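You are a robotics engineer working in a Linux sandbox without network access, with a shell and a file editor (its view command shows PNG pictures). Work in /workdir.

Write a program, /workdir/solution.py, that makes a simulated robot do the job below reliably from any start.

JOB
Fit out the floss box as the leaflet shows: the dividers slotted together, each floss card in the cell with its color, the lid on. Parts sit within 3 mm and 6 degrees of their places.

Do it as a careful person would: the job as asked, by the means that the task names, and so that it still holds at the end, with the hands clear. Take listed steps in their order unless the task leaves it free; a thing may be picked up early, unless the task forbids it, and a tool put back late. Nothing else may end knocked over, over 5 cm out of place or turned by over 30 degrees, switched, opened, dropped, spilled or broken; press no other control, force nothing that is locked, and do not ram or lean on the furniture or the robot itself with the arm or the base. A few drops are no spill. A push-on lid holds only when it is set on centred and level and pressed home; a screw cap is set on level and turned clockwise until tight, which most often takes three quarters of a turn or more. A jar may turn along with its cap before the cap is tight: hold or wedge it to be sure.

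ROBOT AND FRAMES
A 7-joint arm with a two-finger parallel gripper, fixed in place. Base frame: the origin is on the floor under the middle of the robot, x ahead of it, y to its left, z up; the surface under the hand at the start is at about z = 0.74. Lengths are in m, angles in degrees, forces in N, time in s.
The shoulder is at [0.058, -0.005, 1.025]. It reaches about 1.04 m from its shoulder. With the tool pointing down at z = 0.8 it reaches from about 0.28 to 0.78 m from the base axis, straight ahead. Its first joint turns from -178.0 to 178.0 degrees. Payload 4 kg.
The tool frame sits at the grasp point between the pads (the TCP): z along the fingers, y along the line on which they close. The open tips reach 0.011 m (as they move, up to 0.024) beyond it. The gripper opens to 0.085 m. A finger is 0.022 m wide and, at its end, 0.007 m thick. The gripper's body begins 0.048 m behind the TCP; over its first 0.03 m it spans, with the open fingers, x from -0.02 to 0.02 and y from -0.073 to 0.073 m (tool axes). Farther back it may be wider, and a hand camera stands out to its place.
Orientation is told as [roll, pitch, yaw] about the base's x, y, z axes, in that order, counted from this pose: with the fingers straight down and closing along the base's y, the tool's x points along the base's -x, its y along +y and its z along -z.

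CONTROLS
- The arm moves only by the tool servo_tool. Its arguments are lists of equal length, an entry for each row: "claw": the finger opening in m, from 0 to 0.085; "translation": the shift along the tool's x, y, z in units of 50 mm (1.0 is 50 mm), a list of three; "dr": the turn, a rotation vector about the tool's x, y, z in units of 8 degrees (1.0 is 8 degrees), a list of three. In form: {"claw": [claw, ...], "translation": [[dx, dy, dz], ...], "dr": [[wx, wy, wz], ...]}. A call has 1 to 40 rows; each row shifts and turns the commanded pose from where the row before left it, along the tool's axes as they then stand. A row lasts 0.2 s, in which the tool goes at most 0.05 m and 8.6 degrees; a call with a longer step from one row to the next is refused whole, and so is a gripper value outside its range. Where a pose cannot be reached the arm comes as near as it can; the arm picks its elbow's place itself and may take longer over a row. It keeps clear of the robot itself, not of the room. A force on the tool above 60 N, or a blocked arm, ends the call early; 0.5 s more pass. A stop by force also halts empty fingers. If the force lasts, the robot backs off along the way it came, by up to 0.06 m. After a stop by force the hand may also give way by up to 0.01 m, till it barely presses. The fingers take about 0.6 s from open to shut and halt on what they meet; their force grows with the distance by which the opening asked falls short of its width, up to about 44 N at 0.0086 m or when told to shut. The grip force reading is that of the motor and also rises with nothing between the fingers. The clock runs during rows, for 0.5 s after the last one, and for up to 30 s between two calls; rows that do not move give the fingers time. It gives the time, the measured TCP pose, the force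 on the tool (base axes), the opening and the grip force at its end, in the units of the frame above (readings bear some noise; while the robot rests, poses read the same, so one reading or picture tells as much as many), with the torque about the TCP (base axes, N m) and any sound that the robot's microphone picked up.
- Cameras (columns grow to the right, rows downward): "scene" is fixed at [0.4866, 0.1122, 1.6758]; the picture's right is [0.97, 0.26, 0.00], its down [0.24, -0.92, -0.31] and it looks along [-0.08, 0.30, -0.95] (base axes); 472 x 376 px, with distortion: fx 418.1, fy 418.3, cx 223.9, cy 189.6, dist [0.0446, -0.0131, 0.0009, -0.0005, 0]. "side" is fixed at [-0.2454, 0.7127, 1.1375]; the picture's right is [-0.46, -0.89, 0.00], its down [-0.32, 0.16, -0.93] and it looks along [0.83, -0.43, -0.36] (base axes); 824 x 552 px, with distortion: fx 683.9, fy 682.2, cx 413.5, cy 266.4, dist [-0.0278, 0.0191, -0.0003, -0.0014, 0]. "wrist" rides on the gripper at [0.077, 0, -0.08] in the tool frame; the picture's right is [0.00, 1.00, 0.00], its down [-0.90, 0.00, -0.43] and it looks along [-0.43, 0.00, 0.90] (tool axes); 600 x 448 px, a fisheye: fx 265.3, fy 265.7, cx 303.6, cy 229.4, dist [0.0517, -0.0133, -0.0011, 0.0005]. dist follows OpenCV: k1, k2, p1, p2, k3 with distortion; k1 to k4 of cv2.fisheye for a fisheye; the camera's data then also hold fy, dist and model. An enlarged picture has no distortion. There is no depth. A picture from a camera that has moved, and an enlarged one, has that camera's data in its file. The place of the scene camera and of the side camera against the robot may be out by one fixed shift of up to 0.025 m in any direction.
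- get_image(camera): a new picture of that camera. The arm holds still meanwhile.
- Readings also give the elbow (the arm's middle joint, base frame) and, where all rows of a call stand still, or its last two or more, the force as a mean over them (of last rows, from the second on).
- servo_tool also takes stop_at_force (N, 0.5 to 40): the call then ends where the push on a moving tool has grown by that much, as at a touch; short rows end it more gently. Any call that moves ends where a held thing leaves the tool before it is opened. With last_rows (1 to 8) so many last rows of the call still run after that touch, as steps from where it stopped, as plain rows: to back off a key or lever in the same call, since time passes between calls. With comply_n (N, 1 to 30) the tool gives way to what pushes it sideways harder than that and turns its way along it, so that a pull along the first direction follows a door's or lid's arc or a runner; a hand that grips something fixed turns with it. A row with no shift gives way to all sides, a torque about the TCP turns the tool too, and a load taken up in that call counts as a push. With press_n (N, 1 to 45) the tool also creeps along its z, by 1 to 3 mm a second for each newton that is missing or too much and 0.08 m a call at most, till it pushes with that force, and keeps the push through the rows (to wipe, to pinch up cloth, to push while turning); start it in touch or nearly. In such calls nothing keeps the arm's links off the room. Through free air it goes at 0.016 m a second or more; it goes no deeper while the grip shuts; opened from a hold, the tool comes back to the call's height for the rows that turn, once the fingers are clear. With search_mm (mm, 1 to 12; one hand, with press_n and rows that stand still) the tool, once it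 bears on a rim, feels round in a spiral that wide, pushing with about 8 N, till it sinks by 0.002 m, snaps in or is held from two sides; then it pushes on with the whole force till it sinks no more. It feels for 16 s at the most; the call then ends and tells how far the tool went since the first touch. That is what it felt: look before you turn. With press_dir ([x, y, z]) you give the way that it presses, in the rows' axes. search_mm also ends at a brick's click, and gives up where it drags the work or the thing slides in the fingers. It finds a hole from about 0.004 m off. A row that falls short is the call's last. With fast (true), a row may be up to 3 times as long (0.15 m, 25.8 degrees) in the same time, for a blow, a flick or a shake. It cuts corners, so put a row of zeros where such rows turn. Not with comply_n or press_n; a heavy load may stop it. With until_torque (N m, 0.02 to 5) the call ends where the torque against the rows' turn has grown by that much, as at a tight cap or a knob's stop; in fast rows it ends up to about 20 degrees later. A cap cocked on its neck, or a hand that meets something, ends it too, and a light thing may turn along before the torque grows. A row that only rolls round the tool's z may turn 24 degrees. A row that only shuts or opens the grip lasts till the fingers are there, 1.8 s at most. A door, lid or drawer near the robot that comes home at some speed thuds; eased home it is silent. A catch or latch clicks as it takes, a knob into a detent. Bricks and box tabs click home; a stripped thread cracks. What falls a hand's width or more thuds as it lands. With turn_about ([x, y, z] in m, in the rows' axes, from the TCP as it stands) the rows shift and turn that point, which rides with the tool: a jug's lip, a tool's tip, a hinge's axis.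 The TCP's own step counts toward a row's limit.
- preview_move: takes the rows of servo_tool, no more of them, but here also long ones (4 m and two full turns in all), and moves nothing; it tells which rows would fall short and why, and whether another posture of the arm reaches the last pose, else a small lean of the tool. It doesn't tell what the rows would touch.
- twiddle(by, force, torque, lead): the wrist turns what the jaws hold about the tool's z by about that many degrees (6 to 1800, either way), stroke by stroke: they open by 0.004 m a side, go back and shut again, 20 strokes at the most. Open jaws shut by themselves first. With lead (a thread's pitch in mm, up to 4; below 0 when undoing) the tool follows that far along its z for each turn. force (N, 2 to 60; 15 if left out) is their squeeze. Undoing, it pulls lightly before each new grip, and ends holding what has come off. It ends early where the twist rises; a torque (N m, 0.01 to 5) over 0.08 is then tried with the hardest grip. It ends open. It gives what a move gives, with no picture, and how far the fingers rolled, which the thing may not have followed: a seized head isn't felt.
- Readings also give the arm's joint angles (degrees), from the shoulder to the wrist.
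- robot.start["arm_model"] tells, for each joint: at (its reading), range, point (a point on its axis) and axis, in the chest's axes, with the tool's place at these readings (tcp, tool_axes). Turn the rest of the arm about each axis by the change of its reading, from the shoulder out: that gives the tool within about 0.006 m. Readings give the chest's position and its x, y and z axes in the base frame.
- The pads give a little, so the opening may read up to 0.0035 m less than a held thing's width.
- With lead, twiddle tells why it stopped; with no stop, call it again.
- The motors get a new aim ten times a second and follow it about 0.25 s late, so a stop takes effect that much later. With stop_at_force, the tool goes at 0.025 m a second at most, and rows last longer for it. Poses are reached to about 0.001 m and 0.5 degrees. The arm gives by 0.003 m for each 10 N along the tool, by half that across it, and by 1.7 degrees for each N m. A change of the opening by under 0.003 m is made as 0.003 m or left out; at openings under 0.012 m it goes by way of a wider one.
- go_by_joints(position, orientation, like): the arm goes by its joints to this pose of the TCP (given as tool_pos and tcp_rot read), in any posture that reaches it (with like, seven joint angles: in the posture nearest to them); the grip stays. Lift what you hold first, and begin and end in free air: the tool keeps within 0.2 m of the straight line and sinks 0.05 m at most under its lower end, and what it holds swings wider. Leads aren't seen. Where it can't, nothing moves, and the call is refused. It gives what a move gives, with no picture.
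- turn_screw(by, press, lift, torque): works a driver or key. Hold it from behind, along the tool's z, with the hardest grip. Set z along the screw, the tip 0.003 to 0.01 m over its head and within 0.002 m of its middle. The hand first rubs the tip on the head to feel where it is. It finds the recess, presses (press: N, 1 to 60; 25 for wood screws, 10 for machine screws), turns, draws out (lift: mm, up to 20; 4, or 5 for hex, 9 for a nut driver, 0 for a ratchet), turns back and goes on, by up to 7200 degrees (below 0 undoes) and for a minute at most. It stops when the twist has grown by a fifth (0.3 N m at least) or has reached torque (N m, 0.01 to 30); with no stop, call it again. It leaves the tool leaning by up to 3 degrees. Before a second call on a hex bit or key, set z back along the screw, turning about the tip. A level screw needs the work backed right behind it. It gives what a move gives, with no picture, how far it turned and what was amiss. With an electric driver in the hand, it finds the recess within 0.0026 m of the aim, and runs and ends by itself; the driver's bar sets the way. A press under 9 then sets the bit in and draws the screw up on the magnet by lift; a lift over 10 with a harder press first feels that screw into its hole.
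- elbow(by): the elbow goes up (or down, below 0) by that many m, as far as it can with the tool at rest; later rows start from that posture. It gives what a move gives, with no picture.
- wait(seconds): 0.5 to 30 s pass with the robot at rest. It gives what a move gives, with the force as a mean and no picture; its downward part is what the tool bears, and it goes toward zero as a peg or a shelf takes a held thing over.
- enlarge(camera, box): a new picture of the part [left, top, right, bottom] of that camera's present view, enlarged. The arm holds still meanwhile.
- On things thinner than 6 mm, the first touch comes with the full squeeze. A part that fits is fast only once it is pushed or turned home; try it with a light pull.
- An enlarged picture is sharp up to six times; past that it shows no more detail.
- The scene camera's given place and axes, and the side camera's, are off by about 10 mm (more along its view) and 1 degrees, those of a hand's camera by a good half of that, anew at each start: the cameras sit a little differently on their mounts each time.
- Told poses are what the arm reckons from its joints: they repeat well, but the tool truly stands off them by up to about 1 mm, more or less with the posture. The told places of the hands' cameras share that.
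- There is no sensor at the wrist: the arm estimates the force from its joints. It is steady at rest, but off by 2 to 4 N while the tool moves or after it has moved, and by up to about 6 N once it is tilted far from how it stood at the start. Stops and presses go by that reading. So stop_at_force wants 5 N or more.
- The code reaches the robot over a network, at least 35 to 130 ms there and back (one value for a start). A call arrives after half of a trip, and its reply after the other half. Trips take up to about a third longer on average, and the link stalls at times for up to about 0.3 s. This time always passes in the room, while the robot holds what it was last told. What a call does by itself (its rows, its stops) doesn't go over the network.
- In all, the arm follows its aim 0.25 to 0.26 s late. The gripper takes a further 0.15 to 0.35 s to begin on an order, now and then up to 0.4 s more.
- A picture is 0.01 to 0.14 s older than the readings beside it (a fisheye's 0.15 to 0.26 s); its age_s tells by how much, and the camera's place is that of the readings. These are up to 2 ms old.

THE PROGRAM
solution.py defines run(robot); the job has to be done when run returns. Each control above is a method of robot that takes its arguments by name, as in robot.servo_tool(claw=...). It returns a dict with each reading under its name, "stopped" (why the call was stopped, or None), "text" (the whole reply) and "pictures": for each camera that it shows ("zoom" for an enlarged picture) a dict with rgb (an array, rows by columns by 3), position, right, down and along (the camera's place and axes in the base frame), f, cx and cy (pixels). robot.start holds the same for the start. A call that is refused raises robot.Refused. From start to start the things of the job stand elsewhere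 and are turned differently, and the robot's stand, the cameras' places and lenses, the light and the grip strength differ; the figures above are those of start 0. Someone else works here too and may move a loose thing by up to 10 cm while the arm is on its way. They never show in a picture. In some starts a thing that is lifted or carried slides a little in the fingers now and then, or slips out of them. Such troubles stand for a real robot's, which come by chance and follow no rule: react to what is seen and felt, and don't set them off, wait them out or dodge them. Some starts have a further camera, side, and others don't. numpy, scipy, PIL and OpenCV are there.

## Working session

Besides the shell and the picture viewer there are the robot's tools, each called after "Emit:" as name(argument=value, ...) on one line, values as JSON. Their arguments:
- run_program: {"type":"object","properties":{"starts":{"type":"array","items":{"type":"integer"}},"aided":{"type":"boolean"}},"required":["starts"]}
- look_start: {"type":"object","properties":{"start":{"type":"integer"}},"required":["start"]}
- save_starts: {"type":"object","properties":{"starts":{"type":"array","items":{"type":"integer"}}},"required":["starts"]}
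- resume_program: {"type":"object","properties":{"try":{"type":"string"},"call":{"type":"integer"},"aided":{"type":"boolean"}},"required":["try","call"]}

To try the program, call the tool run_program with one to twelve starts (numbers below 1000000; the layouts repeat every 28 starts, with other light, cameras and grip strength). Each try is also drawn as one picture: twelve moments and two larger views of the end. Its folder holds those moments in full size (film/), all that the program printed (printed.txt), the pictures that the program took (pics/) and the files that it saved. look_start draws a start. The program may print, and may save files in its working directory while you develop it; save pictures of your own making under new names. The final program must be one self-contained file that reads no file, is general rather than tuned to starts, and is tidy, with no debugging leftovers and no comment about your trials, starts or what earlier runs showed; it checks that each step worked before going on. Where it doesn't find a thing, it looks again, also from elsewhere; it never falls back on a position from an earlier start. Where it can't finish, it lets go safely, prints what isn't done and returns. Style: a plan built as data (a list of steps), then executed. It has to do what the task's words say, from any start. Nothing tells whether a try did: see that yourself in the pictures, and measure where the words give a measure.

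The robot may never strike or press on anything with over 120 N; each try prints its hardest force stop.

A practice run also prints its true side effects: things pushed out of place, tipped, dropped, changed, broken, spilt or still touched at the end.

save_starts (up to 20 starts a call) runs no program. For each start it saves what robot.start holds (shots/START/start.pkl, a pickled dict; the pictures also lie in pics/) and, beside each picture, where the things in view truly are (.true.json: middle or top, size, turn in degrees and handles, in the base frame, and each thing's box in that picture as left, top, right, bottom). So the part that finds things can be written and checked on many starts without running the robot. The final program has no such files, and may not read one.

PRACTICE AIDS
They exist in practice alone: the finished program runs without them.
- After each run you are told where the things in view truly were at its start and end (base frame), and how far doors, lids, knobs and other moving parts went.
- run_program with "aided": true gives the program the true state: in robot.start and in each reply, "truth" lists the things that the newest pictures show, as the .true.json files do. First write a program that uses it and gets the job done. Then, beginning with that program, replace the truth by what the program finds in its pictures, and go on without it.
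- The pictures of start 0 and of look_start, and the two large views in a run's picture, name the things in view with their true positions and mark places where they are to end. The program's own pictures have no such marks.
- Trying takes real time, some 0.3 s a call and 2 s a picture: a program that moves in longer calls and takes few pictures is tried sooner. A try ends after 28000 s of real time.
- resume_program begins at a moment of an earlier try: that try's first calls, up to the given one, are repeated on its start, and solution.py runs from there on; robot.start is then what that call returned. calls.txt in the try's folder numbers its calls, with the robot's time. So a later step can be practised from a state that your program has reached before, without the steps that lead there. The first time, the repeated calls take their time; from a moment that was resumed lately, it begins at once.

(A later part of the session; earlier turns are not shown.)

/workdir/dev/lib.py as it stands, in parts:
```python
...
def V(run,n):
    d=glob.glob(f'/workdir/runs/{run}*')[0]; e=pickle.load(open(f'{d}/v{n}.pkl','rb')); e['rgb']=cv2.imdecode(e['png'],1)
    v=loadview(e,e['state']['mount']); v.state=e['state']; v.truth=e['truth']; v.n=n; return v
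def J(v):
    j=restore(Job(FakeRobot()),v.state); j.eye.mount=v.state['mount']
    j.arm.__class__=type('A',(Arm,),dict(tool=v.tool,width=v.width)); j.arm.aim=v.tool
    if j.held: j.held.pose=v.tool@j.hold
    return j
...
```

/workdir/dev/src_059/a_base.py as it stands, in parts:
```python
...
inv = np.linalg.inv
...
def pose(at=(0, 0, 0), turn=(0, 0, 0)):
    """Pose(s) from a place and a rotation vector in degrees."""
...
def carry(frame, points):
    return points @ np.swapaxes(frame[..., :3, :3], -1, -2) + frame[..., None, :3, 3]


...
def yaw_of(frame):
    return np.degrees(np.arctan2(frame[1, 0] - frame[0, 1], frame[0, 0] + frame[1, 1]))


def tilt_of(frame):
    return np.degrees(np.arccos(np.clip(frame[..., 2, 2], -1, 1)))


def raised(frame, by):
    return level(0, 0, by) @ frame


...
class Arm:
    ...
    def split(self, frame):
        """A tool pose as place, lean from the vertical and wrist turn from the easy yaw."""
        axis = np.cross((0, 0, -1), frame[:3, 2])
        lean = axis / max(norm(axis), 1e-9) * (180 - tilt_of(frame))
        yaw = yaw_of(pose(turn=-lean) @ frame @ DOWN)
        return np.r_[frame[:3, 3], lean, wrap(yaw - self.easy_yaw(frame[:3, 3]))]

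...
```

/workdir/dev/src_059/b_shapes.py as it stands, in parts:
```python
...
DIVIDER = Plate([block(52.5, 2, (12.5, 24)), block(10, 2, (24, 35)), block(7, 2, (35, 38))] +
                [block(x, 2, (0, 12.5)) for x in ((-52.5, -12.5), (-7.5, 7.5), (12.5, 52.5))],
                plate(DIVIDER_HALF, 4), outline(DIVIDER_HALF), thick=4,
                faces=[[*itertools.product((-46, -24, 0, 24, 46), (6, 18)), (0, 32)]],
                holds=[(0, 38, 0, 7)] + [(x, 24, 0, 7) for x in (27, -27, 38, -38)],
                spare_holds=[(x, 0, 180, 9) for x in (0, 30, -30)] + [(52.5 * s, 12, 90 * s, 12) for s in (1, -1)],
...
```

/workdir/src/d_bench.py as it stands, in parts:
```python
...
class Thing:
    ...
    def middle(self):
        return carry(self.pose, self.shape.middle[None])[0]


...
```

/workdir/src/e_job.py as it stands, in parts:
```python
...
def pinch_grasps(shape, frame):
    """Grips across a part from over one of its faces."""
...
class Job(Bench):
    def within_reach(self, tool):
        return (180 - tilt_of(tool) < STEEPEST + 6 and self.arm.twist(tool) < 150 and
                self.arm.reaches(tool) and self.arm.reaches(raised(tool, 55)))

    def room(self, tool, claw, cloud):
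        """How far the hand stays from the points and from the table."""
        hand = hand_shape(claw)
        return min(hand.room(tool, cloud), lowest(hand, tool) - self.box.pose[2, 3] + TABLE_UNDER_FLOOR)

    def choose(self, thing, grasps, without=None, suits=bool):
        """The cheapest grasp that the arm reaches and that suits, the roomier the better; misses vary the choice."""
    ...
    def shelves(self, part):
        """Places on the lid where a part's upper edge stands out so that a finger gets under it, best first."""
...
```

```bash
cd /workdir; cat src/b_shapes.py; ls runs | tail -20; ls runs/060_start41 | head -20
```

```text
# ---------------------------------------------------------------- shapes

def block(x, y, z):
    """A block from its three ranges; a single number stands for minus to plus that."""
    return np.array([sorted(r) if np.ndim(r) else (-r, r) for r in (x, y, z)], float).T


def loop(corners):
    return list(zip(corners, corners[1:] + corners[:1]))


def ring(x, y, z):
    (x0, y0, _), (x1, y1, _) = block(x, y, 0)
    return loop([(x0, y0, z), (x1, y0, z), (x1, y1, z), (x0, y1, z)])


def outline(half, y=0.0):
    """The edges round a plate, from the (x, z) corners of its right half."""
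    return loop([(x, y, z) for x, z in half + [(-x, z) for x, z in half[::-1]]])


def plate(half, thick):
    across = [((s * x, -thick / 2, z), (s * x, thick / 2, z)) for x, z in half for s in (1, -1)]
    return outline(half, thick / 2) + outline(half, -thick / 2) + across


def dots(edges, spacing, least=0, lengthwise=1.0):
    """Points along edges, with the edges' directions; those along x may stand wider apart."""
    points, ways = [], []
    for a, b in np.array(edges, float):
        length = norm(b - a)
        count = max(round(length / spacing / (lengthwise if abs(b - a)[0] > 0.9 * length else 1) + 0.2), least)
        points += [a + (b - a) * (0.5 + 0.9 * ((k + 0.5) / count - 0.5)) for k in range(count)]
        ways += [(b - a) / length] * count
    return np.array(points), np.array(ways)


def screened(points, eye, blocks):
    """Which points lie behind one of the blocks."""
    ray = eye - points
    ray = np.where(abs(ray) < 1e-9, 1e-9, ray)[:, None]
    near, far = (blocks[:, 0] + 0.2 - points[:, None]) / ray, (blocks[:, 1] - 0.2 - points[:, None]) / ray
    enter, leave = np.minimum(near, far).max(2), np.maximum(near, far).min(2)
    return ((leave > np.maximum(enter, 0)) & (enter < 1)).any(1)


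def surface(blocks, spacing=2.0):
    points = []
    for low, high in blocks:
        ticks = [np.linspace(a, b, 2 + int((b - a) / spacing)) for a, b in zip(low, high)]
        cells = np.stack(np.meshgrid(*ticks), -1).reshape(-1, 3)
        points.append(cells[((cells == low) | (cells == high)).any(1)])
    return np.vstack(points)


class Shape:
    """What a thing fills (blocks), its edges, and a few points on them for a first search."""

    def __init__(self, blocks, edges=None, rough=None, spacing=1.5, lengthwise=1.0, faint=False):
        self.blocks, self.faint = np.array(blocks), faint
        self.low, self.high = self.blocks[:, 0].min(0), self.blocks[:, 1].max(0)
        self.middle = (self.low + self.high) / 2
        self.twins = [np.eye(4), HALF_TURN]
        if edges:
            self.points, self.ways = dots(edges, spacing, 2, lengthwise)
            self.rough = dots(rough or edges, 4 * spacing)

    def skin(self):
        return surface(self.blocks)

    def corners(self):
        return surface(self.blocks, 25)

    def room(self, frame, points):
        """How far the nearest of the points stays outside."""
        points = frame[:3, :3].T @ (points - frame[:3, 3]).T
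        points = points[:, ((points > self.low[:, None] - 5) & (points < self.high[:, None] + 5)).all(0)]
        return min(np.maximum(low[:, None] - points, points - high[:, None]).max(0).min(initial=5) for low, high in self.blocks)

    def seen(self, frame, view, others):
        points = carry(frame, self.points)
        keep = view.shows(view.pixels(points))
        for shape, place in [(self, frame), (hand_shape(view.width), view.tool), *others]:
            local = carry(inv(place), np.vstack([points[keep], view.frame[:3, 3]]))
            keep[keep] = ~screened(local[:-1], local[-1], shape.blocks)
        return keep


def tip_of(claw):
    """How far the fingertips stand beyond the TCP at an opening."""
    return 24 - 57.15 + np.sqrt(57.15 ** 2 - (claw / 2 - 5.9) ** 2)


def hand_shape(claw):
    return hand_at(round(2 * claw) / 4)


@functools.lru_cache(None)
def hand_at(gap):
    tip = tip_of(2 * gap)
    finger = [(11, 0, 7, 0, 38), (7.5, 7, 12, 5.6, 9.5), (7.5, 7, 15, 9.5, 26), (14, 4, 24, 26, 40),
              (19, 3, 36, 40, 52), (19, 3, 52 - gap / 2, 52, tip + 48)]
    blocks = [block(x, (s * (gap + y0), s * (gap + y1)), (tip - z0, tip - z1))
              for x, y0, y1, z0, z1 in finger for s in (1, -1)]
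    return Shape(blocks + [block(20, 52 + gap / 2, (-78, -48)), block(45, 52 + gap / 2, (-220, -78))])


def pads_shape(claw):
    return Shape([block(12, (side * (claw / 2 - 1), side * 12), (-14, 24)) for side in (1, -1)])


class Plate(Shape):
    """A flat part: x along it, y through it, z up from its lower edge.

    faces are points (x, z) in its own colour and, if any, in white. holds and spare_holds are places (x, z, direction,
    depth) for a grip by the faces, at the upper edge and at the others. pinches are places (x, z, direction, width)
    for a grip across the part where it lies flat.
    """

    def __init__(self, blocks, edges, rough, thick, faces, holds, spare_holds, pinches, reversible=False, spacing=1.5):
        super().__init__(blocks, edges, rough, spacing, lengthwise=2)
        self.thick, self.holds, self.spare_holds, self.pinches = thick, holds, spare_holds, pinches
        self.faces = [np.array([(x, 0, z) for x, z in face], float) for face in faces]
        self.height = self.high[2]
        if reversible:
            self.twins += [pose((0, 0, self.height), (180, 0, 0)) @ twin for twin in self.twins]


COMB_HALF = [(41.5, 0), (42.5, 1), (42.5, 24)] + [
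    corner for x in (25.5, 8.5) for corner in
    ((x + 3.7, 24), (x + 2.5, 22), (x + 2.5, 11.5), (x - 2.5, 11.5), (x - 2.5, 22), (x - 3.7, 24))]
COMB = Plate([block(42.5, 2, (0, 11.5))] + [block(x, 2, (11.5, 24)) for x in
                                            ((-42.5, -28), (-23, -11), (-6, 6), (11, 23), (28, 42.5))],
             plate(COMB_HALF, 4), outline(COMB_HALF), thick=4,
             faces=[itertools.product((-35, -17, 0, 17, 35), (5, 19))],
             holds=[(x, 24, 0, 7.5) for x in (0, 17, -17, 25, -25)],
             spare_holds=[(x, 0, 180, 9) for x in (0, 25, -25)] + [(42.5 * s, 12, 90 * s, 12) for s in (1, -1)],
             pinches=[(x, 12, 0, 24) for x in (0, 17, -17, 33, -33)])

DIVIDER_HALF = [(6.3, 0), (7.5, 2), (7.5, 12.5), (12.5, 12.5), (12.5, 2), (13.7, 0), (51.5, 0), (52.5, 1), (52.5, 24),
                (10, 24), (10, 35), (7, 38)]
DIVIDER = Plate([block(52.5, 2, (12.5, 24)), block(10, 2, (24, 35)), block(7, 2, (35, 38))] +
                [block(x, 2, (0, 12.5)) for x in ((-52.5, -12.5), (-7.5, 7.5), (12.5, 52.5))],
                plate(DIVIDER_HALF, 4), outline(DIVIDER_HALF), thick=4,
                faces=[[*itertools.product((-46, -24, 0, 24, 46), (6, 18)), (0, 32)]],
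                holds=[(0, 38, 0, 7)] + [(x, 24, 0, 7) for x in (27, -27, 38, -38)],
                spare_holds=[(x, 0, 180, 9) for x in (0, 30, -30)] + [(52.5 * s, 12, 90 * s, 12) for s in (1, -1)],
                pinches=[(0, 19, 0, 38)] + [(x, 12, 0, 24) for x in (25, -25, 42, -42)] + [(0, 37, 90, 20)])

FLANGES = [[(16.2, z), (19, z + 2.2), (19, z + 5.3), (16.2, z + 7.5)] for z in (0, 33.5)]
FLOSS_SIDES = [((x, 0, 9), (x, 0, 32)) for x in (-15.5, 15.5)]
CARD = Plate([block(18, .75, (0, 41)), block(19, .75, (2, 39)), block(15.3, 1.5, (7.5, 33.5)), block(11, 3.7, (8.5, 32.5))],
             plate(FLANGES[0], 1.5) + plate(FLANGES[1], 1.5),
             outline(FLANGES[0]) + outline(FLANGES[1]) + FLOSS_SIDES, thick=1.5,
             faces=[itertools.product((-9, 0, 9), (13, 20.5, 28)), itertools.product((-14, -6, 6, 14), (3, 38))],
             holds=[(x, 41, 0, 6) for x in (0, 8, -8)], spare_holds=[(19, z, 90, 7) for z in (-4, 45)],
             pinches=[(0, 20.5, 90, 38), (0, 20.5, 0, 41)], reversible=True, spacing=1.1)

# In the hand a card is seen edge on, where only the tips of its flanges tell how it has turned about the grip.
FLANGE_TIPS = [((s * x, -.75, z), (s * x, .75, z)) for _, (x, z), *_ in FLANGES for s in (1, -1)]
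HELD_CARD = Shape(CARD.blocks, plate(FLANGES[0], 1.5) + plate(FLANGES[1], 1.5) + 4 * FLANGE_TIPS, spacing=1.1, lengthwise=2)
HELD_CARD.middle = np.array([0, 0, 38.0])


def resting_card(top):
    """How a card rests in its cell with its top that far aside: upright, or with its floss against one side."""
    lean = np.sign(top) * np.arctan(max(0, abs(top) - 2.8) / 17)
    return pose((0, top - CARD.height * np.tan(lean), 0.75 * abs(lean)), (-np.degrees(lean), 0, 0))


RESTS = np.array([level(0, 0, 0, yaw) @ resting_card(top)
                  for yaw in np.arange(-9, 9.1, 1) for top in np.arange(-10, 10.1, 0.25)])
COLOURS = {"red": (165, 40, 50), "orange": (225, 110, 50), "yellow": (225, 185, 55), "green": (65, 130, 60),
           "teal": (30, 115, 115), "blue": (45, 65, 145), "purple": (120, 70, 160), "pink": (235, 145, 175),
           "grey": (145, 140, 145), "black": (50, 47, 50)}
FLOSS = {"red": (163, 66, 63), "orange": (173, 89, 44), "yellow": (163, 137, 42), "green": (49, 97, 55),
         "teal": (55, 109, 104), "blue": (48, 70, 135), "purple": (104, 62, 129), "pink": (170, 104, 129),
         "grey": (117, 110, 110), "black": (62, 60, 58)}
CELLS = {name: (side * (17 * (k % 5) - 34), side * 32.5)
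         for k, name in enumerate(COLOURS) for side in [1 if k < 5 else -1]}
COMB_TOPS = np.array([(x + d, y, 24.0) for x in range(-34, 35, 17) for d in (-2, 2) for y in (-10, 10)])
WALLS = ([block(x, 57.5, (0, 23.5)) for x in ((-46.5, -40.5), (40.5, 46.5))] +
         [block(46.5, y, (0, 23.5)) for y in ((-57.5, -53), (53, 57.5))] +
         [block(x, 61, (0, 14)) for x in ((-50, -46), (46, 50))] +
         [block(50, y, (0, 14)) for y in ((-61, -57), (57, 61))] + [block(50, 61, (-5, 0))])
PATCHES = [edge for x, y in CELLS.values() for edge in ring((x - 6, x + 6), (y - 18, y + 18), 0)]
BOX_FLOOR = Shape(WALLS, PATCHES, spacing=2)
BOX = Shape(WALLS, PATCHES + ring(45.8, 56.8, 24) + ring(46.5, 57.5, 23.3) + ring(41.2, 53.7, 24) +
            ring(40.5, 53, 23.3) + ring(50, 61, 13.4), spacing=3)


def circle(radius, z):
    return loop([(radius * np.cos(a), radius * np.sin(a), z) for a in np.arange(20) * np.pi / 10])


KNOB_COLOUR, MAT_COLOUR = (130, 60, 170), (60, 125, 90)
LID = Shape([block(49.5, 60.5, (0, 33))] + [block(x, y, (33, 52.5)) for x, y in ((8.8, 3), (6.6, 6.6), (3, 8.8))],
            ring(49.5, 60.5, 33) + ring(49.8, 60.8, 0) + circle(9.4, 52.5) + circle(9.5, 33.5), spacing=2, faint=True)
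LID_SEAT = level(0, 0, 14)
LID_TURNS = [level(0, 0, 0, yaw) for yaw in range(0, 180, 3)]
LID_TILTS = [level(0, 0, 0, bearing) @ pose(turn=(tilt, 0, 0)) @ turn
             for tilt in (7, 14, 22, 30) for bearing in range(0, 360, 30) for turn in LID_TURNS[::2]]
RAILS = {shape: Shape([block(length, (side * gap, side * (gap + 5)), (0, 5.5)) for side in (1, -1)],
                      ring(length, (gap, gap + 5), 5.5) + ring(length, (-gap, -gap - 5), 5.5))
         for shape, length, gap in ((COMB, 31, 2.3), (DIVIDER, 39.5, 2.3), (CARD, 19, 1.1))}
TABLE, FELT_OVER_FLOOR, MAT_UNDER_FLOOR, TABLE_UNDER_FLOOR = 740, 1.6, 5.2, 8.4
057_start31
057_start32
057_start33
057_start34
057_start35
057_start36
058_start0
059_start29
059_start31
059_start32
059_start33
059_start34
059_start36
060_start37
060_start38
060_start40
060_start41
060_start43
060_start44
060_start45
calls.txt
film
film.png
log.txt
pics
printed.txt
s0.pkl
s119.pkl
s31.pkl
s52.pkl
s77.pkl
s98.pkl
solution.py
v1.pkl
v10.pkl
v100.pkl
v101.pkl
v102.pkl
v103.pkl
v104.pkl
```

```bash
cd /workdir; grep -v "^    move\|^  view" runs/060_start41/log.txt | sed -n '/call 119/,$p' | cut -c1-200 | head -90
```

```text
=== tab divider call 119 cpu 15
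  refit tab divider v[39, 40] q0.90 True [593.3 242.  749.6] y-135.5 t0.3 d[ 0.5  0.2 -0.1][-0.3  0.1 -0.2] ERR[-0.6  0.9 -0.4] ty-45.0 tt0
 take tab divider w4 lean 0 cost 1 claw 16 scoop False
  TILT c127 servo_tool d3 +0.7/3
TROUBLE the tab divider slipped out
  refit box v[41] q0.57 True [534.8 465.5 749.1] y48.9 t0.0 d[-0.4 -0.6  0. ][0. 0. 0.] ERR[-0.2  0.5  0.6] ty49.0 tt0
  read tab divider v41 False q0.35 [-1.3  1.7 44. ] [0.2 0.2 1.3] ERR none near
  refit box v[42, 43, 44] q0.60 True [534.5 465.9 749.1] y48.8 t0.0 d[ 0.1  0.5 -0. ][ 0.   0.  -0.1] ERR[-0.5  0.9  0.6] ty49.0 tt0
 search tab divider 3 v44 at [529.1 457.1] 1.38 0.45/0.66* 0.45/0.66 0.40/0.66 0.39/0.66 [528.4 430.9 774.4] y153.3 t89.9 ERR[-0.   0.9 -0.5] ty-116.0 tt90
 lid [760.7 323.9 750.9] y132.0 t0.0 0.5545987486839294
 shelves tab divider call 142
 take tab divider w24 lean 0 cost 11 claw 40 scoop False
  TILT c146 servo_tool d3 +0.1/1
 search tab divider 3 v49 at [718.2 344.2] 1.31 0.56/0.73* [730.1 329.3 785.2] y-139.0 t89.9 ERR[-0.3  0.7  0.2] ty2.0 tt90
 take tab divider w4 lean 50 cost 51 claw 19 scoop False
 put_down tab divider call 160
  refit tab divider v[50, 51] q0.90 True [668.4 399.5 750.7] y-147.1 t0.9 d[-0.5 -0.4 -0. ][ 0.9  0.1 -0.6] ERR[0.2 1.7 0.7] ty-57.0 tt0
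 take tab divider w4 lean 6 cost 6 claw 16 scoop False
TROUBLE the tab divider slipped out
  refit box v[52, 53, 54] q0.68 True [534.3 466.1 749.1] y48.8 t0.0 d[-0.   0.3 -0. ][-0. -0.  0.] ERR[-0.7  1.1  0.6] ty49.0 tt0
 search tab divider 3 v54 at [570.2 441.2] 1.28 0.56/0.68* 0.56/0.68 0.56/0.68 0.56/0.68 [583.8 416.  769.3] y-7.2 t105.1 ERR[-1.2  0.8 -0.6] ty139.0 tt105
 lid [760.8 323.7 750.7] y132.0 t0.0 0.5667643547058105
 shelves tab divider call 186
 make_room tab divider call 186
 push tab divider call 186
  refit box v[57, 58, 59] q0.70 True [535.1 466.1 749.1] y48.6 t0.0 d[ 0.6 -0.6 -0. ][-0.  -0.  -0.2] ERR[0.1 1.1 0.6] ty49.0 tt0
 search tab divider 3 v59 at [595.5 399.2] 1.30 0.57/0.70* [592.9 416.8 768.3] y-2.3 t104.6 ERR[-0.2  0.7  0.5] ty139.0 tt104
 lid [761.  323.5 750.6] y131.9 t0.0 0.5404286980628967
 shelves tab divider call 201
 make_room tab divider call 201
 push tab divider call 201
  refit box v[62, 63, 64] q0.72 True [535.1 466.6 749.1] y48.8 t0.0 d[ 0.4  0.3 -0. ][-0.  -0.   0.2] ERR[0.1 1.6 0.6] ty49.0 tt0
 search tab divider 3 v64 at [605.2 400.5] 1.31 0.58/0.70* [602.1 418.3 767.4] y0.3 t107.0 ERR[-0.6  0.5 -0.1] ty132.0 tt107
 lid [759.9 324.6 751.6] y132.2 t0.0 0.5445690751075745
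 shelves tab divider call 216
 make_room tab divider call 216
 push tab divider call 216
 search tab divider 3 v69 at [625.2 405.5] 1.32 0.58/0.70* 0.58/0.70 0.58/0.70 0.58/0.70 [606.9 416.5 761.5] y10.6 t103.9 ERR[-0.3  0.7 -0.1] ty123.0 tt104
 lid [760.1 324.4 751.9] y132.2 t0.0 0.5172427296638489
 shelves tab divider call 231
 make_room tab divider call 231
 push tab divider call 231
 search tab divider 3 v74 at [614.4 388.5] 1.29 0.55/0.76* 0.55/0.76 0.55/0.76 0.55/0.76 [606.7 414.4 751.9] y-161.6 t90.7 ERR[-0.4  0.4 -0.3] ty-76.0 tt90
 lid [759.9 324.3 751.7] y132.1 t0.0 0.5506570339202881
 shelves tab divider call 246
 make_room tab divider call 246
 push tab divider call 246
 search tab divider 3 v79 at [619.1 377.4] 1.27 0.55/0.69* [613.6 395.1 752.3] y-162.1 t90.7 ERR[-0.6  1.   0.1] ty-87.0 tt90
 lid [759.9 324.4 751.9] y132.1 t0.0 0.5330584645271301
 shelves tab divider call 261
 make_room tab divider call 261
 push tab divider call 261
 search tab divider 3 v84 at [622.2 367. ] 1.26 0.54/0.71* [616.9 384.9 752.4] y-162.5 t90.7 ERR[-0.5  0.8  0.2] ty-88.0 tt90
 UNWIND [-9.3, 61.7, -50.1, 61.3, 24.2, 53.3, 2.5]
 lid [760.  324.3 752. ] y132.2 t0.0 0.5510267019271851
 shelves tab divider call 279
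 make_room tab divider call 279
 push tab divider call 279
 search tab divider 3 v89 at [628.6 347.5] 1.25 0.54/0.70* [622.9 365.8 752.1] y-162.6 t90.4 ERR[-0.5  0.6 -0. ] ty-89.0 tt90
 lid [760.  324.3 751.9] y132.2 t0.0 0.5197872519493103
 shelves tab divider call 294
 make_room tab divider call 294
 push tab divider call 294
 search tab divider 3 v94 at [619.9 376.7] 1.27 0.55/0.72* [613.9 395.5 751.9] y-162.9 t90.5 ERR[-0.6  0.3 -0.3] ty-88.0 tt90
 lid [760.8 323.5 750.9] y132.0 t0.0 0.595035970211029
 shelves tab divider call 309
 make_room tab divider call 309
 push tab divider call 309
 search tab divider 3 v99 at [616.9 386.6] 1.26 0.54/0.74* [610.5 407.1 752.3] y-163.6 t90.5 ERR[-0.1  0.9  0.1] ty-82.0 tt90
 lid [759.9 324.3 751.8] y132.1 t0.0 0.5354707837104797
 shelves tab divider call 324
 make_room tab divider call 324
 push tab divider call 324
 search tab divider 3 v104 at [624.3 391.5] 1.26 0.53/0.75* [618.6 409.3 752. ] y-163.9 t90.4 ERR[-0.1  1.1 -0.2] ty-86.0 tt90
 lid [760.2 324.1 751.3] y132.2 t0.0 0.5202298760414124
 shelves tab divider call 339
 make_room tab divider call 339
 push tab divider call 339
 search tab divider 3 v109 at [621.  399.6] 1.31 0.55/0.78* [615.9 417.9 752.2] y-164.3 t90.6 ERR[ 0.1  0.7 -0. ] ty-81.0 tt90
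 UNWIND [-9.3, 62.1, -51.1, 60.8, 25.6, 53.9, 2.2]
 lid [759.8 324.5 751.7] y132.2 t0.0 0.5209051370620728
 shelves tab divider call 357
 make_room tab divider call 357
 push tab divider call 357
 search tab divider 3 v114 at [623.9 390.4] 1.26 0.53/0.74* [618.5 408.  752. ] y-164.9 t90.4 ERR[-0.6  0.7 -0.2] ty-84.0 tt90
 lid [760.8 323.4 750.1] y131.8 t0.0 0.4543999433517456
 shelves tab divider call 372
 make_room tab divider call 372
 push tab divider call 372
 search tab divider 3 v119 at [641.9 395.1] 1.33 0.56/0.79* [636.  412.2 752. ] y-165.9 t90.9 ERR[-0.4  0.8 -0.3] ty-92.0 tt90
```

```bash
cd /workdir; cat src/c_fit.py
```

```text
# ---------------------------------------------------------------- fitting shapes to pictures

def match(shape, frames, view, slack, points, ways):
    """For each of many poses: how well the points lie on the picture's edges, within slack mm."""
    maps = view.edges(shape.faint, int(np.clip(round(slack / view.grain(frames[0, :3, 3])), 1, 14)))
    scores = []
    for chunk in np.array_split(frames, 1 + len(frames) * len(points) // 300000):
        uv, ahead = np.split(view.pixels(carry(chunk, np.vstack([points, points + ways]))), 2, axis=1)
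        way = np.arctan2(ahead[..., 0] - uv[..., 0], uv[..., 1] - ahead[..., 1]) * (WAYS / np.pi)
        inside = view.shows(uv)
        u, v = np.moveaxis(np.where(inside[..., None], uv + 0.5, 0).astype(int), -1, 0)
        scores.append(np.where(inside, maps[np.round(way).astype(int) % WAYS, v, u], 50).sum(1) / 255)
    return np.concatenate(scores)


def nudged(shape, frame, by):
    """The pose shifted along and turned about the shape's own axes, at its middle."""
    return frame @ pose(shape.middle + by[..., :3], by[..., 3:]) @ pose(-shape.middle)


def edge_offsets(view, faint, points, ways, reach):
    """Where the strongest edge lies across each point, to a fraction of a pixel."""
    uv = view.pixels(points)
    along = view.pixels(points + 0.1 * ways) - uv
    along /= norm(along, axis=1, keepdims=True) + 1e-9
    across = along[:, ::-1] * (-1, 1)
    ticks = np.arange(-reach - 1, reach + 1.01, 0.5)
    line = uv[:, None] + across[:, None] * ticks[:, None]
    profile = sum(sample(view.tones(faint), line + k * along[:, None]) for k in (-2, -1, 0, 1, 2)) / 5
    slope = norm(profile[:, 2:] - profile[:, :-2], axis=2)
    best = slope[:, 1:-1].argmax(1) + 1
    a, b, c = (slope[np.arange(len(best)), best + k] for k in (-1, 0, 1))
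    offset = ticks[best + 1] + 0.25 * (a - c) / np.minimum(a - 2 * b + c, -1e-9)
    weight = ((b >= a) & (b >= c) & (b > 0.015)) * b / (b + 0.03)
    return uv + across * offset[:, None], across, weight


def edges_found(shape, frame, view, reach, others=()):
    """The shape's visible points and the edges found near them; very fine pixels count for less."""
    keep = shape.seen(frame, view, others)
    keep[0] |= not keep.any()
    points, ways = shape.points[keep], shape.ways[keep] @ frame[:3, :3].T
    scale = max(1.0, 0.28 / view.grain(frame[:3, 3]))
    uv, across, weight = edge_offsets(view, shape.faint, carry(frame, points), ways, reach * scale)
    return points, uv, across / scale, weight


def fit(shape, frame, views, spread, others=(), rounds=4, tries=500):
    """The pose near frame that suits the pictures best, and the share of its edges that are found (0 to 1).

    spread tells how far it may be off: along and about the shape's own axes.
    """
    spread, by = np.asarray(spread, float), np.zeros(6)
    sway = max(spread[:3].max(), np.radians(spread[3:].max()) * norm(shape.high - shape.low) / 3)
    rng = np.random.default_rng(0)
    crowd = by[None]
    for k in range(rounds):
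        scale = 0.5 ** k
        keeps = [np.flatnonzero(shape.seen(nudged(shape, frame, by), view, others)) for view in views]
        keeps = [keep[::1 + len(keep) // 130] for keep in keeps]
        crowd = np.vstack([crowd, crowd[rng.integers(len(crowd), size=tries)] +
                           rng.uniform(-1, 1, (tries, 6)) * spread * scale])
        frames = nudged(shape, frame, crowd)
        score = sum(match(shape, frames, view, sway * scale / 4, shape.points[keep], shape.ways[keep])
                    for view, keep in zip(views, keeps)) / max(1, sum(map(len, keeps)))
        crowd = crowd[np.argsort(0.01 * ((crowd / np.maximum(spread, 1e-9)) ** 2).sum(1) - score)[:12]]
        by = crowd[0]
    for reach in (3, 2, 1.5):
        found = [(view, *edges_found(shape, nudged(shape, frame, by), view, reach, others)) for view in views]
        weight = np.concatenate([f[4] for f in found])
        for _ in range(2):
            frames = nudged(shape, frame, by + np.vstack([np.zeros(6), 0.01 * np.eye(6)]))
            misses = np.hstack([((view.pixels(carry(frames, points)) - uv) * across).sum(2)
                                for view, points, uv, across, _ in found])
            slopes = (misses[1:] - misses[0]) / 0.01
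            pull = slopes * weight / (1 + (misses[0] / (0.4 * reach)) ** 2)
            prior = 10 / np.maximum(spread, 1e-4) ** 2
            by = by - np.linalg.solve(pull @ slopes.T + np.diag(prior), pull @ misses[0] + prior * by)
    return nudged(shape, frame, by), float((np.minimum(1, 1.5 * weight) * (abs(misses[0]) < 1.3)).mean())


CHROMA = np.float32([[1, 0], [-.5, .866], [-.5, -.866]])


def hues(rgb):
    """Colours as unit vectors of hue, shortened where they are grey."""
    rgb = np.asarray(rgb, np.float32)
    chroma = rgb @ CHROMA / (rgb.max(-1, keepdims=True) + 20)
    return chroma / np.maximum(norm(chroma, axis=-1, keepdims=True), 0.2)


def blob(views, middle, half, grain, colour, width):
    """The place on the level plane through middle where all views show most of a hue, and how much."""
    plans = [view.plan(middle, half, grain) for view in views]
    score = np.min([cv2.GaussianBlur(np.float32(hues(image) @ hues(colour) > 0.88), (0, 0), width / grain)
                    for image, _ in plans], 0)
    best = np.unravel_index(score.argmax(), score.shape)
    return score[best], level(*plans[0][1][best])


def box_guesses(view, middle, half):
    """Level poses at which the picture shows the pattern of the cells' colours, best first."""
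    image, places = view.plan(middle, half, 2.0)
    colour = cv2.GaussianBlur(hues(image), (0, 0), 1.0)
    wanted = hues(list(COLOURS.values()))
    likeness = [np.exp(-((colour - w) ** 2).sum(2) / 0.2) for w in wanted]
    guesses = []
    for yaw in range(0, 360, 5):
        score = 0
        for like, (x, y) in zip(likeness, CELLS.values()):
            for dx, dy, _ in carry(level(0, 0, 0, yaw), np.array([(x, y + d, 0) for d in (-10, 0, 10)])):
                score = score + np.roll(like, (-round(dy / 2), -round(dx / 2)), (0, 1))
        best = np.unravel_index(score.argmax(), score.shape)
        guesses.append((score[best] / 30, level(*places[best], yaw)))
    return sorted(guesses, key=lambda guess: -guess[0])


def solve_mount(mount, box, views, found, felt=0.0):
    """The camera's mount and the box's pose that explain the edges found from several sides; also the worst misfit.

    felt is the weight of the box's given height.
    """
    def misses(x):
        slips = x[10:].reshape(-1, 3)
        out = [x[:3] / 10, x[3:6], 12 * slips.ravel(), felt * (x[8:9] - box[2, 3])]
        for view, slip, (points, uv, across, weight) in zip(views, slips, found):
            view.frame = view.tool @ mount @ pose(x[:3], x[3:6])
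            out.append(((view.pixels(carry(level(*x[6:10]), points) + slip) - uv) * across).sum(1) * weight)
        return np.concatenate(out)

    start = np.r_[np.zeros(6), box[:3, 3], yaw_of(box), np.zeros(3 * len(views))]
    x = least_squares(misses, least_squares(misses, start).x, loss="soft_l1").x
    return mount @ pose(x[:3], x[3:6]), level(*x[6:10]), abs(x[10:]).max()


def tray_guesses(view, middle, half):
    """Rectangles of cool felt on the warm table, best first: (contrast, pose, half sizes)."""
    image, places = view.plan(middle, half, 2.0)
    red, _, blue = np.moveaxis(image.astype(np.float32), -1, 0)
    warmth = np.minimum((red - blue) / (red + blue + 20), 0.25)
    warmth[hues(image) @ hues(MAT_COLOUR) > 0.8] = 0.25
    centre, sides, guesses = (len(image) - 1) / 2, (66, 71), []
    for yaw in np.arange(0, 180, 1.5):
        turned = cv2.warpAffine(warmth, cv2.getRotationMatrix2D((centre, centre), yaw, 1), warmth.shape)
        rims = []
        for axis, side in zip((1, 0), sides):
            strip = cv2.blur(turned, (2, 110) if axis else (110, 2))
            step = np.minimum(np.roll(strip, -2, axis) - np.roll(strip, 2, axis), 0.12)
            rims += [(axis, side, step), (axis, -side, np.minimum(-step, 0.12))]
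        score = sum(np.roll(cv2.dilate(step, np.ones((1, 9) if axis else (9, 1))), -side, axis)
                    for axis, side, step in rims)
        for _ in range(2):
            cell = np.unravel_index(score.argmax(), score.shape)
            ends = [cell[axis] + side - 6 + np.roll(step, 6 - side - cell[axis], axis).take(cell[1 - axis], 1 - axis)[:13].argmax()
                    for axis, side, step in rims]
            (x1, x0), (y1, y0) = 2.0 * (np.reshape(ends, (2, 2)) - centre)
            guesses.append((score[cell] / 4, level(*middle, yaw) @ level((x0 + x1) / 2, (y0 + y1) / 2, 0),
                            ((x1 - x0) / 2, (y1 - y0) / 2)))
            cv2.circle(score, cell[::-1], 100, 0, -1)
    return apart(guesses, 200)


def apart(guesses, distance):
    """Guesses (score, pose, ...) by falling score, without those that lie near a better one."""
    kept = []
    for guess in sorted(guesses, key=lambda guess: -guess[0]):
        if all(norm(guess[1][:3, 3] - other[1][:3, 3]) > distance for other in kept):
            kept.append(guess)
    return kept


def grid(frame, halves, step, turns):
    """Poses over a block of places round frame, each with all the given turns."""
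    ticks = [np.arange(-(h // step), h // step + 1) * step for h in halves]
    places = pose(np.stack(np.meshgrid(*ticks), -1).reshape(-1, 3))
    return (frame @ places[:, None] @ np.asarray(turns)[None]).reshape(-1, 4, 4)


def hunt(shape, frames, views, spread, count, distance, others=()):
    """Fit the shape at the most promising of many poses: (share of edges found, pose), best first."""
    score = sum(match(shape, frames, view, 2.5, *shape.rough) for view in views)
    best = np.argsort(-score)[:400 * count]
    seeds = apart(zip(score[best], frames[best]), distance)[:count]
    return apart([fit(shape, seed, views, spread, others)[::-1] for _, seed in seeds], distance)


def white_topped(frames, views, count):
    """So many of the poses of a card at which all views show its upper edge whitest."""
    tops, rises = carry(frames, np.array([(x, 0, CARD.height) for x in range(-14, 15, 7)])), []
    for view in views:
        white = cv2.GaussianBlur(view.rgb, (0, 0), 0.8).min(2)
        near = np.ones((2 * round(2 / view.grain(frames[0, :3, 3])) + 1,) * 2)
        rise = cv2.dilate(white, near) / np.float32(cv2.medianBlur(white, 61) + 10.0)
        rises.append(sample(rise, view.pixels(tops)).min(1))
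    return frames[np.argsort(-np.min(rises, 0))[:count]]


def colour_at(points, views):
    return np.median(np.vstack([sample(view.rgb, view.pixels(points))[0] for view in views]), 0)


def face_colour(shape, frame, views):
    """The colour of a plate in the view that faces it best."""
    return colour_at(carry(frame, shape.faces[0]), [max(views, key=lambda view: abs((inv(frame) @ view.frame)[1, 3]))])


def shade(rgb):
    """A colour as hue with strength, and brightness: nearby values look alike."""
    rgb = np.asarray(rgb, np.float32)
    peak = rgb.max(-1, keepdims=True) + 1
    return np.concatenate([rgb @ CHROMA / peak, 0.35 * np.log(peak)], -1)


def likeness(view, colour):
    """For each pixel: how much it looks like a colour, in more or less light (0 to 255)."""
    off = (shade(cv2.blur(view.rgb, (5, 5))) - shade(colour)) * (1, 1, 0.6)
    return np.uint8(255 * np.exp(-(off ** 2).sum(-1) / (0.12 + 0.25 * norm(shade(colour)[:2])) ** 2))


def flange_contrast(frames, view, white):
    """For each pose of an upright card: how much whiter its upper flange is than what lies beside it."""
    rgb = cv2.GaussianBlur(view.rgb, (0, 0), 0.8) / np.float32(white)
    whiteness = 3 * rgb.min(2) - 2 * rgb.max(2)
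    whiteness = np.clip(whiteness / np.float32(np.percentile(whiteness, 99.5)), 0, 1)
    eyes = carry(inv(frames), view.frame[None, :3, 3])[:, 0]
    foot = 7.5 * eyes[:, 1] / eyes[:, 2]
    low, high = np.minimum(foot, 0) - 0.75, np.maximum(foot, 0) + 0.75
    lines = np.stack([0 * foot - 0.35, 0 * foot + 0.35, foot, low - 0.5, high + 0.5], 1)
    points = np.stack(np.broadcast_arrays(np.linspace(-15, 15, 11), lines[..., None], CARD.height), -1)
    found = sample(whiteness, view.pixels(carry(frames, points.reshape(len(frames), -1, 3))))
    return found.reshape(points.shape[:3]).mean(2) @ (0.35, 0.35, 0.3, -0.5, -0.5)


# ---------------------------------------------------------------- searching for a part that lies anyhow

VOXEL = 2.5


def way_of(view, points, ways):
    """Which of the WAYS directions edges have in a picture."""
    along = view.pixels(points + ways) - view.pixels(points)
    return np.round(np.arctan2(along[..., 0], -along[..., 1]) * (WAYS / np.pi)).astype(int) % WAYS


def in_sight(view, points, cloud):
    """Which points are in the picture and not behind the cloud."""
    cell = VOXEL / view.grain(points.reshape(-1, 3).mean(0))
    size = (np.array(view.rgb.shape[1::-1]) / cell).astype(int) + 2

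    def cells(places):
        u, v = np.moveaxis(np.clip(view.pixels(places) / cell + 1, 0, size).astype(int), -1, 0)
        return (u, v), norm(places - view.frame[:3, 3], axis=-1)

    nearest = np.full(size + 1, np.inf)
    np.minimum.at(nearest, *cells(cloud))
    index, distance = cells(points)
    return view.shows(view.pixels(points)) & (distance < nearest[index] + 2 * VOXEL)


def without_edges(view, things, cloud):
    """A copy of a view in which the edges of known things are wiped out."""
    maps = view.edges(False, None).copy()
    for thing in things:
        points, ways = carry(thing.pose, thing.shape.points), thing.shape.ways @ thing.pose[:3, :3].T
        keep = thing.shape.seen(thing.pose, view, ()) & in_sight(view, points, cloud)
        ends = np.round(view.pixels(points[keep, None] + ways[keep, None] * [[-1.5], [1.5]])).astype(int).tolist()
        for (a, b), way in zip(ends, way_of(view, points[keep], ways[keep])):
            for k in (-1, 0, 1):
                cv2.line(maps[(way + k) % WAYS], a, b, 0, round(1.8 / view.grain(points[0])) + 1)
    view = copy.copy(view)
    view.cache = {(False, None): maps}
    return view


def attitudes(shape):
    """Turns that cover all ways in which a plate can lie."""
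    step, roll = np.degrees(5.5 / (shape.high - shape.middle)[[0, 2]])
    angles = [(yaw, pitch, turn) for pitch in np.arange(0, 90 + step / 2, step)
              for yaw in np.arange(0, 360 if pitch else 180, step / max(np.cos(np.radians(pitch)), 0.1))
              for turn in np.arange(0, 360, 90 / round(90 / roll))]
    return pose(turn=Rotation.from_euler("ZYX", angles, degrees=True).as_rotvec(degrees=True))


def scan(part, views, floor, cloud):
    """For each attitude the place over floor at which most of the part's edges and colours show: (score, pose)."""
    shape, ticks = part.shape, VOXEL * np.arange(-50, 51)
    places = np.stack(np.meshgrid(VOXEL * np.arange(44), ticks, ticks, indexing="ij")[::-1], -1).reshape(-1, 3) + floor
    strides = len(ticks) ** np.arange(3)
    pad, span = 24 * strides[2], 28 * strides[2]
    volumes = []
    for view in views:
        maps = np.concatenate([view.edges(False, round(VOXEL / view.grain(floor))),
                               [likeness(view, colour) for colour in part.colours]])
        shown = in_sight(view, places, cloud)
        u, v = np.where(shown[:, None], view.pixels(places) + 0.5, 0).astype(int).T
        volumes.append(np.pad(np.where(shown, maps[:, v, u], 50) // 4, ((0, 0), (pad, pad))))

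    @functools.lru_cache(200)
    def evidence(layers):
        return sum(volume[layer].astype(np.uint16) for volume, layer in zip(volumes, layers))

    turns = attitudes(shape)
    points = np.vstack([shape.rough[0], *shape.faces])
    offsets = pad + np.round(carry(turns, points - shape.middle) / VOXEL).astype(int) @ strides
    ways = np.stack([way_of(view, floor, carry(turns, shape.rough[1])) for view in views], -1).tolist()
    paints = [[WAYS + k] * len(views) for k, face in enumerate(shape.faces) for _ in face]
    for turn, starts, layers in zip(turns, offsets, ways):
        score = np.zeros(span, np.uint16)
        for start, layer in zip(starts, layers + paints):
            score += evidence(tuple(layer))[start:start + span]
        best = score.argmax()
        yield score[best] / (64 * len(views) * len(points)), pose(places[best]) @ turn @ pose(-shape.middle)


def unlike(shape, guesses, count):
    """The best guesses (score, pose) that differ from each other."""
    probes = shape.middle + (shape.high - shape.middle) * [(-1, 0, 0), (1, 0, 0), (0, 0, 1)]
    kept, taken = [], np.full((1, 3, 3), np.inf)
    for score, frame in sorted(guesses, key=lambda guess: -guess[0]):
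        if len(kept) < count and norm(taken - carry(frame, probes), axis=2).max(1).min() > 8:
            kept.append((score, frame))
            taken = np.concatenate([taken, carry(frame @ np.array(shape.twins), probes)])
    return kept


def support(part, frame, views, others, cloud):
    """How well the views bear out a pose, by edges and by colours (0 to 1)."""
    shape, edges, paints = part.shape, [], []
    for view in views:
        keep = shape.seen(frame, view, others)
        edges.append((match(shape, frame[None], view, 0.5, shape.points[keep], shape.ways[keep])[0], keep.sum()))
        for face, colour in zip(shape.faces, part.colours):
            points = carry(frame, face)
            shown = in_sight(view, points, cloud)
            paints.append((sample(likeness(view, colour), view.pixels(points))[0][shown].sum() / 255, shown.sum()))
    (edges, many), (paints, some) = np.sum(edges, 0), np.sum(paints, 0)
    return edges / (many + 30), paints / (some + 1)
```

```bash
cd /workdir; cat > dev/p41.py <<'E'
exec(open('/workdir/dev/lib.py').read())
run='060_start41'
for n in (74,89,119):
    v=V(run,n+1); j=J(v); part=j.parts[3]
    print(n,part.middle,tilt_of(part.pose),'lid',j.lid.pose[:3,3],yaw_of(j.lid.pose))
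    t=time.time(); sh=j.shelves(part); print(' shelves',len(sh),[np.round(carry(s,DIVIDER.middle[None])[0]) for s in sh[::2]],time.time()-t)
    cloud=j.cloud(j.lid.middle,200,part)
    for g in pinch_grasps(part.shape,part.pose):
        if g.cost in (0,-15,8,-7) or 1:
            g2=j.choose(part,[g])
            if g2:
                print('  ',round(g2.cost),g.width,round(180-tilt_of(g.tool)),round(j.arm.split(g.tool)[6]),[(int(j.within_reach(p@inv(g.hold))),round(j.arm.split(p@inv(g.hold))[6]),round(j.room(raised(p@inv(g.hold),4),g.width+8,cloud),1)) for p in sh[::2]])
E
python dev/p41.py | head -60; ls runs/060_start41/film | head -20
```

```text
74 [612.62 396.37 751.71] 90.71140210913916 lid [760.08 324.42 751.89] 132.178013731732
 shelves 6 [array([731., 357., 787.]), array([744., 369., 787.]), array([718., 345., 787.])] 0.22791004180908203
   1 38 1 -18 [(0, -17, np.float64(-190.3)), (0, -17, np.float64(-190.3)), (0, -17, np.float64(-190.3))]
   13 38 12 -18 [(0, -166, np.float64(-196.6)), (0, -166, np.float64(-196.6)), (0, -166, np.float64(-196.6))]
   29 38 25 -18 [(0, -166, np.float64(-191.2)), (0, -166, np.float64(-191.2)), (0, -166, np.float64(-191.2))]
   9 24 1 -18 [(0, -17, np.float64(-191.5)), (0, -17, np.float64(-191.5)), (0, -17, np.float64(-191.5))]
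   21 24 12 -18 [(0, -166, np.float64(-197.8)), (0, -166, np.float64(-197.8)), (0, -166, np.float64(-197.8))]
   37 24 25 -18 [(0, -166, np.float64(-192.3)), (0, -166, np.float64(-192.3)), (0, -166, np.float64(-192.3))]
   37 24 12 -17 [(0, -166, np.float64(-197.8)), (0, -167, np.float64(-197.8)), (0, -166, np.float64(-197.8))]
   53 24 25 -18 [(0, -166, np.float64(-192.3)), (0, -166, np.float64(-192.3)), (0, -166, np.float64(-192.3))]
   48 20 1 -106 [(0, -77, np.float64(-191.7)), (0, -78, np.float64(-191.7)), (0, -77, np.float64(-191.7))]
   72 20 11 -107 [(0, -77, np.float64(-198.0)), (0, -77, np.float64(-198.0)), (0, -77, np.float64(-198.0))]
   46 20 1 74 [(0, 103, np.float64(-191.7)), (0, 102, np.float64(-191.7)), (0, 103, np.float64(-191.7))]
   71 20 11 73 [(0, 103, np.float64(-198.0)), (0, 103, np.float64(-198.0)), (0, 103, np.float64(-198.0))]
89 [628.51 347.64 751.99] 90.38844963804004 lid [760.02 324.29 752.04] 132.15275382023268
 shelves 6 [array([731., 357., 787.]), array([744., 369., 787.]), array([717., 344., 787.])] 0.22211933135986328
   -15 38 0 -14 [(0, -17, np.float64(-188.6)), (0, -17, np.float64(-188.6)), (0, -17, np.float64(-188.6))]
   0 38 0 -14 [(0, -17, np.float64(-190.1)), (0, -17, np.float64(-190.1)), (0, -17, np.float64(-190.1))]
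   -3 38 12 -15 [(0, -166, np.float64(-195.0)), (0, -166, np.float64(-195.0)), (0, -166, np.float64(-195.0))]
   12 38 12 -15 [(0, -166, np.float64(-196.5)), (0, -166, np.float64(-196.5)), (0, -166, np.float64(-196.5))]
   25 38 25 -15 [(0, -166, np.float64(-191.1)), (0, -166, np.float64(-191.1)), (0, -166, np.float64(-191.1))]
   -1 24 0 -14 [(0, -17, np.float64(-189.8)), (0, -17, np.float64(-189.8)), (0, -17, np.float64(-189.8))]
   8 24 0 -14 [(0, -17, np.float64(-191.3)), (0, -17, np.float64(-191.3)), (0, -17, np.float64(-191.3))]
   19 24 12 -15 [(0, -166, np.float64(-196.2)), (0, -166, np.float64(-196.2)), (0, -166, np.float64(-196.2))]
   20 24 12 -15 [(0, -166, np.float64(-197.7)), (0, -166, np.float64(-197.7)), (0, -166, np.float64(-197.7))]
   33 24 25 -15 [(0, -166, np.float64(-192.2)), (0, -166, np.float64(-192.2)), (0, -166, np.float64(-192.2))]
   9 24 0 -16 [(0, -16, np.float64(-189.8)), (0, -16, np.float64(-189.8)), (0, -16, np.float64(-189.8))]
   17 24 0 -16 [(0, -16, np.float64(-191.3)), (0, -16, np.float64(-191.3)), (0, -16, np.float64(-191.3))]
   28 24 12 -16 [(0, -165, np.float64(-196.2)), (0, -165, np.float64(-196.2)), (0, -165, np.float64(-196.2))]
   29 24 12 -16 [(0, -165, np.float64(-197.7)), (0, -165, np.float64(-197.7)), (0, -165, np.float64(-197.7))]
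   42 24 25 -16 [(0, -165, np.float64(-192.2)), (0, -165, np.float64(-192.2)), (0, -165, np.float64(-192.2))]
   27 24 0 -14 [(0, -17, np.float64(-189.8)), (0, -17, np.float64(-189.8)), (0, -17, np.float64(-189.8))]
   24 24 0 -14 [(0, -17, np.float64(-191.3)), (0, -17, np.float64(-191.3)), (0, -17, np.float64(-191.3))]
   39 24 12 -14 [(0, -166, np.float64(-196.2)), (0, -167, np.float64(-196.2)), (0, -166, np.float64(-196.2))]
   36 24 12 -14 [(0, -166, np.float64(-197.7)), (0, -167, np.float64(-197.7)), (0, -166, np.float64(-197.7))]
   53 24 25 -14 [(0, -166, np.float64(-190.7)), (0, -166, np.float64(-190.7)), (0, -166, np.float64(-190.7))]
   49 24 25 -14 [(0, -166, np.float64(-192.2)), (0, -166, np.float64(-192.2)), (0, -166, np.float64(-192.2))]
   26 24 0 -16 [(0, -16, np.float64(-189.8)), (0, -16, np.float64(-189.8)), (0, -15, np.float64(-189.8))]
   33 24 0 -16 [(0, -16, np.float64(-191.3)), (0, -16, np.float64(-191.3)), (0, -15, np.float64(-191.3))]
   44 24 12 -16 [(0, -165, np.float64(-196.2)), (0, -165, np.float64(-196.2)), (0, -164, np.float64(-196.2))]
   45 24 12 -16 [(0, -165, np.float64(-197.7)), (0, -165, np.float64(-197.7)), (0, -164, np.float64(-197.7))]
   43 24 12 -16 [(0, -165, np.float64(-196.2)), (0, -165, np.float64(-196.2)), (0, -164, np.float64(-196.2))]
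   45 24 12 -16 [(0, -165, np.float64(-197.7)), (0, -165, np.float64(-197.7)), (0, -164, np.float64(-197.7))]
   58 24 25 -16 [(0, -165, np.float64(-192.2)), (0, -165, np.float64(-192.2)), (0, -164, np.float64(-192.2))]
   43 20 0 -103 [(0, -77, np.float64(-190.0)), (0, -78, np.float64(-190.0)), (0, -77, np.float64(-190.0))]
   47 20 0 -103 [(0, -77, np.float64(-191.5)), (0, -78, np.float64(-191.5)), (0, -77, np.float64(-191.5))]
   63 20 12 -103 [(0, -77, np.float64(-196.3)), (0, -77, np.float64(-196.3)), (0, -77, np.float64(-196.3))]
   72 20 12 -103 [(0, -77, np.float64(-197.8)), (0, -77, np.float64(-197.8)), (0, -77, np.float64(-197.8))]
   89 20 25 -104 [(0, -77, np.float64(-190.8)), (0, -77, np.float64(-190.8)), (0, -76, np.float64(-190.8))]
   91 20 25 -104 [(0, -77, np.float64(-192.3)), (0, -77, np.float64(-192.3)), (0, -76, np.float64(-192.3))]
   42 20 0 77 [(0, 103, np.float64(-190.0)), (0, 102, np.float64(-190.0)), (0, 103, np.float64(-190.0))]
   47 20 0 77 [(0, 103, np.float64(-191.5)), (0, 102, np.float64(-191.5)), (0, 103, np.float64(-191.5))]
   63 20 12 77 [(0, 103, np.float64(-196.3)), (0, 103, np.float64(-196.3)), (0, 103, np.float64(-196.3))]
   71 20 12 77 [(0, 103, np.float64(-197.8)), (0, 103, np.float64(-197.8)), (0, 103, np.float64(-197.8))]
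   88 20 25 76 [(0, 103, np.float64(-190.8)), (0, 103, np.float64(-190.8)), (0, 104, np.float64(-190.8))]
   90 20 25 76 [(0, 103, np.float64(-192.3)), (0, 103, np.float64(-192.3)), (0, 104, np.float64(-192.3))]
119 [640.65 393.79 751.71] 90.91492227400848 lid [760.79 323.37 750.09] 131.78822059754492
 shelves 6 [array([732., 356., 785.]), array([745., 368., 785.]), array([718., 344., 785.])] 0.22055506706237793
   1 38 1 -20 [(0, -17, np.float64(-192.1)), (0, -18, np.float64(-192.1)), (0, -17, np.float64(-192.1))]
   13 38 12 -20 [(0, -166, np.float64(-198.4)), (0, -167, np.float64(-198.4)), (0, -166, np.float64(-198.4))]
00_0s.png
01_37s.png
02_69s.png
03_108s.png
04_158s.png
05_196s.png
06_299s.png
07_388s.png
08_564s.png
09_790s.png
10_877s.png
11_1011s.png
```

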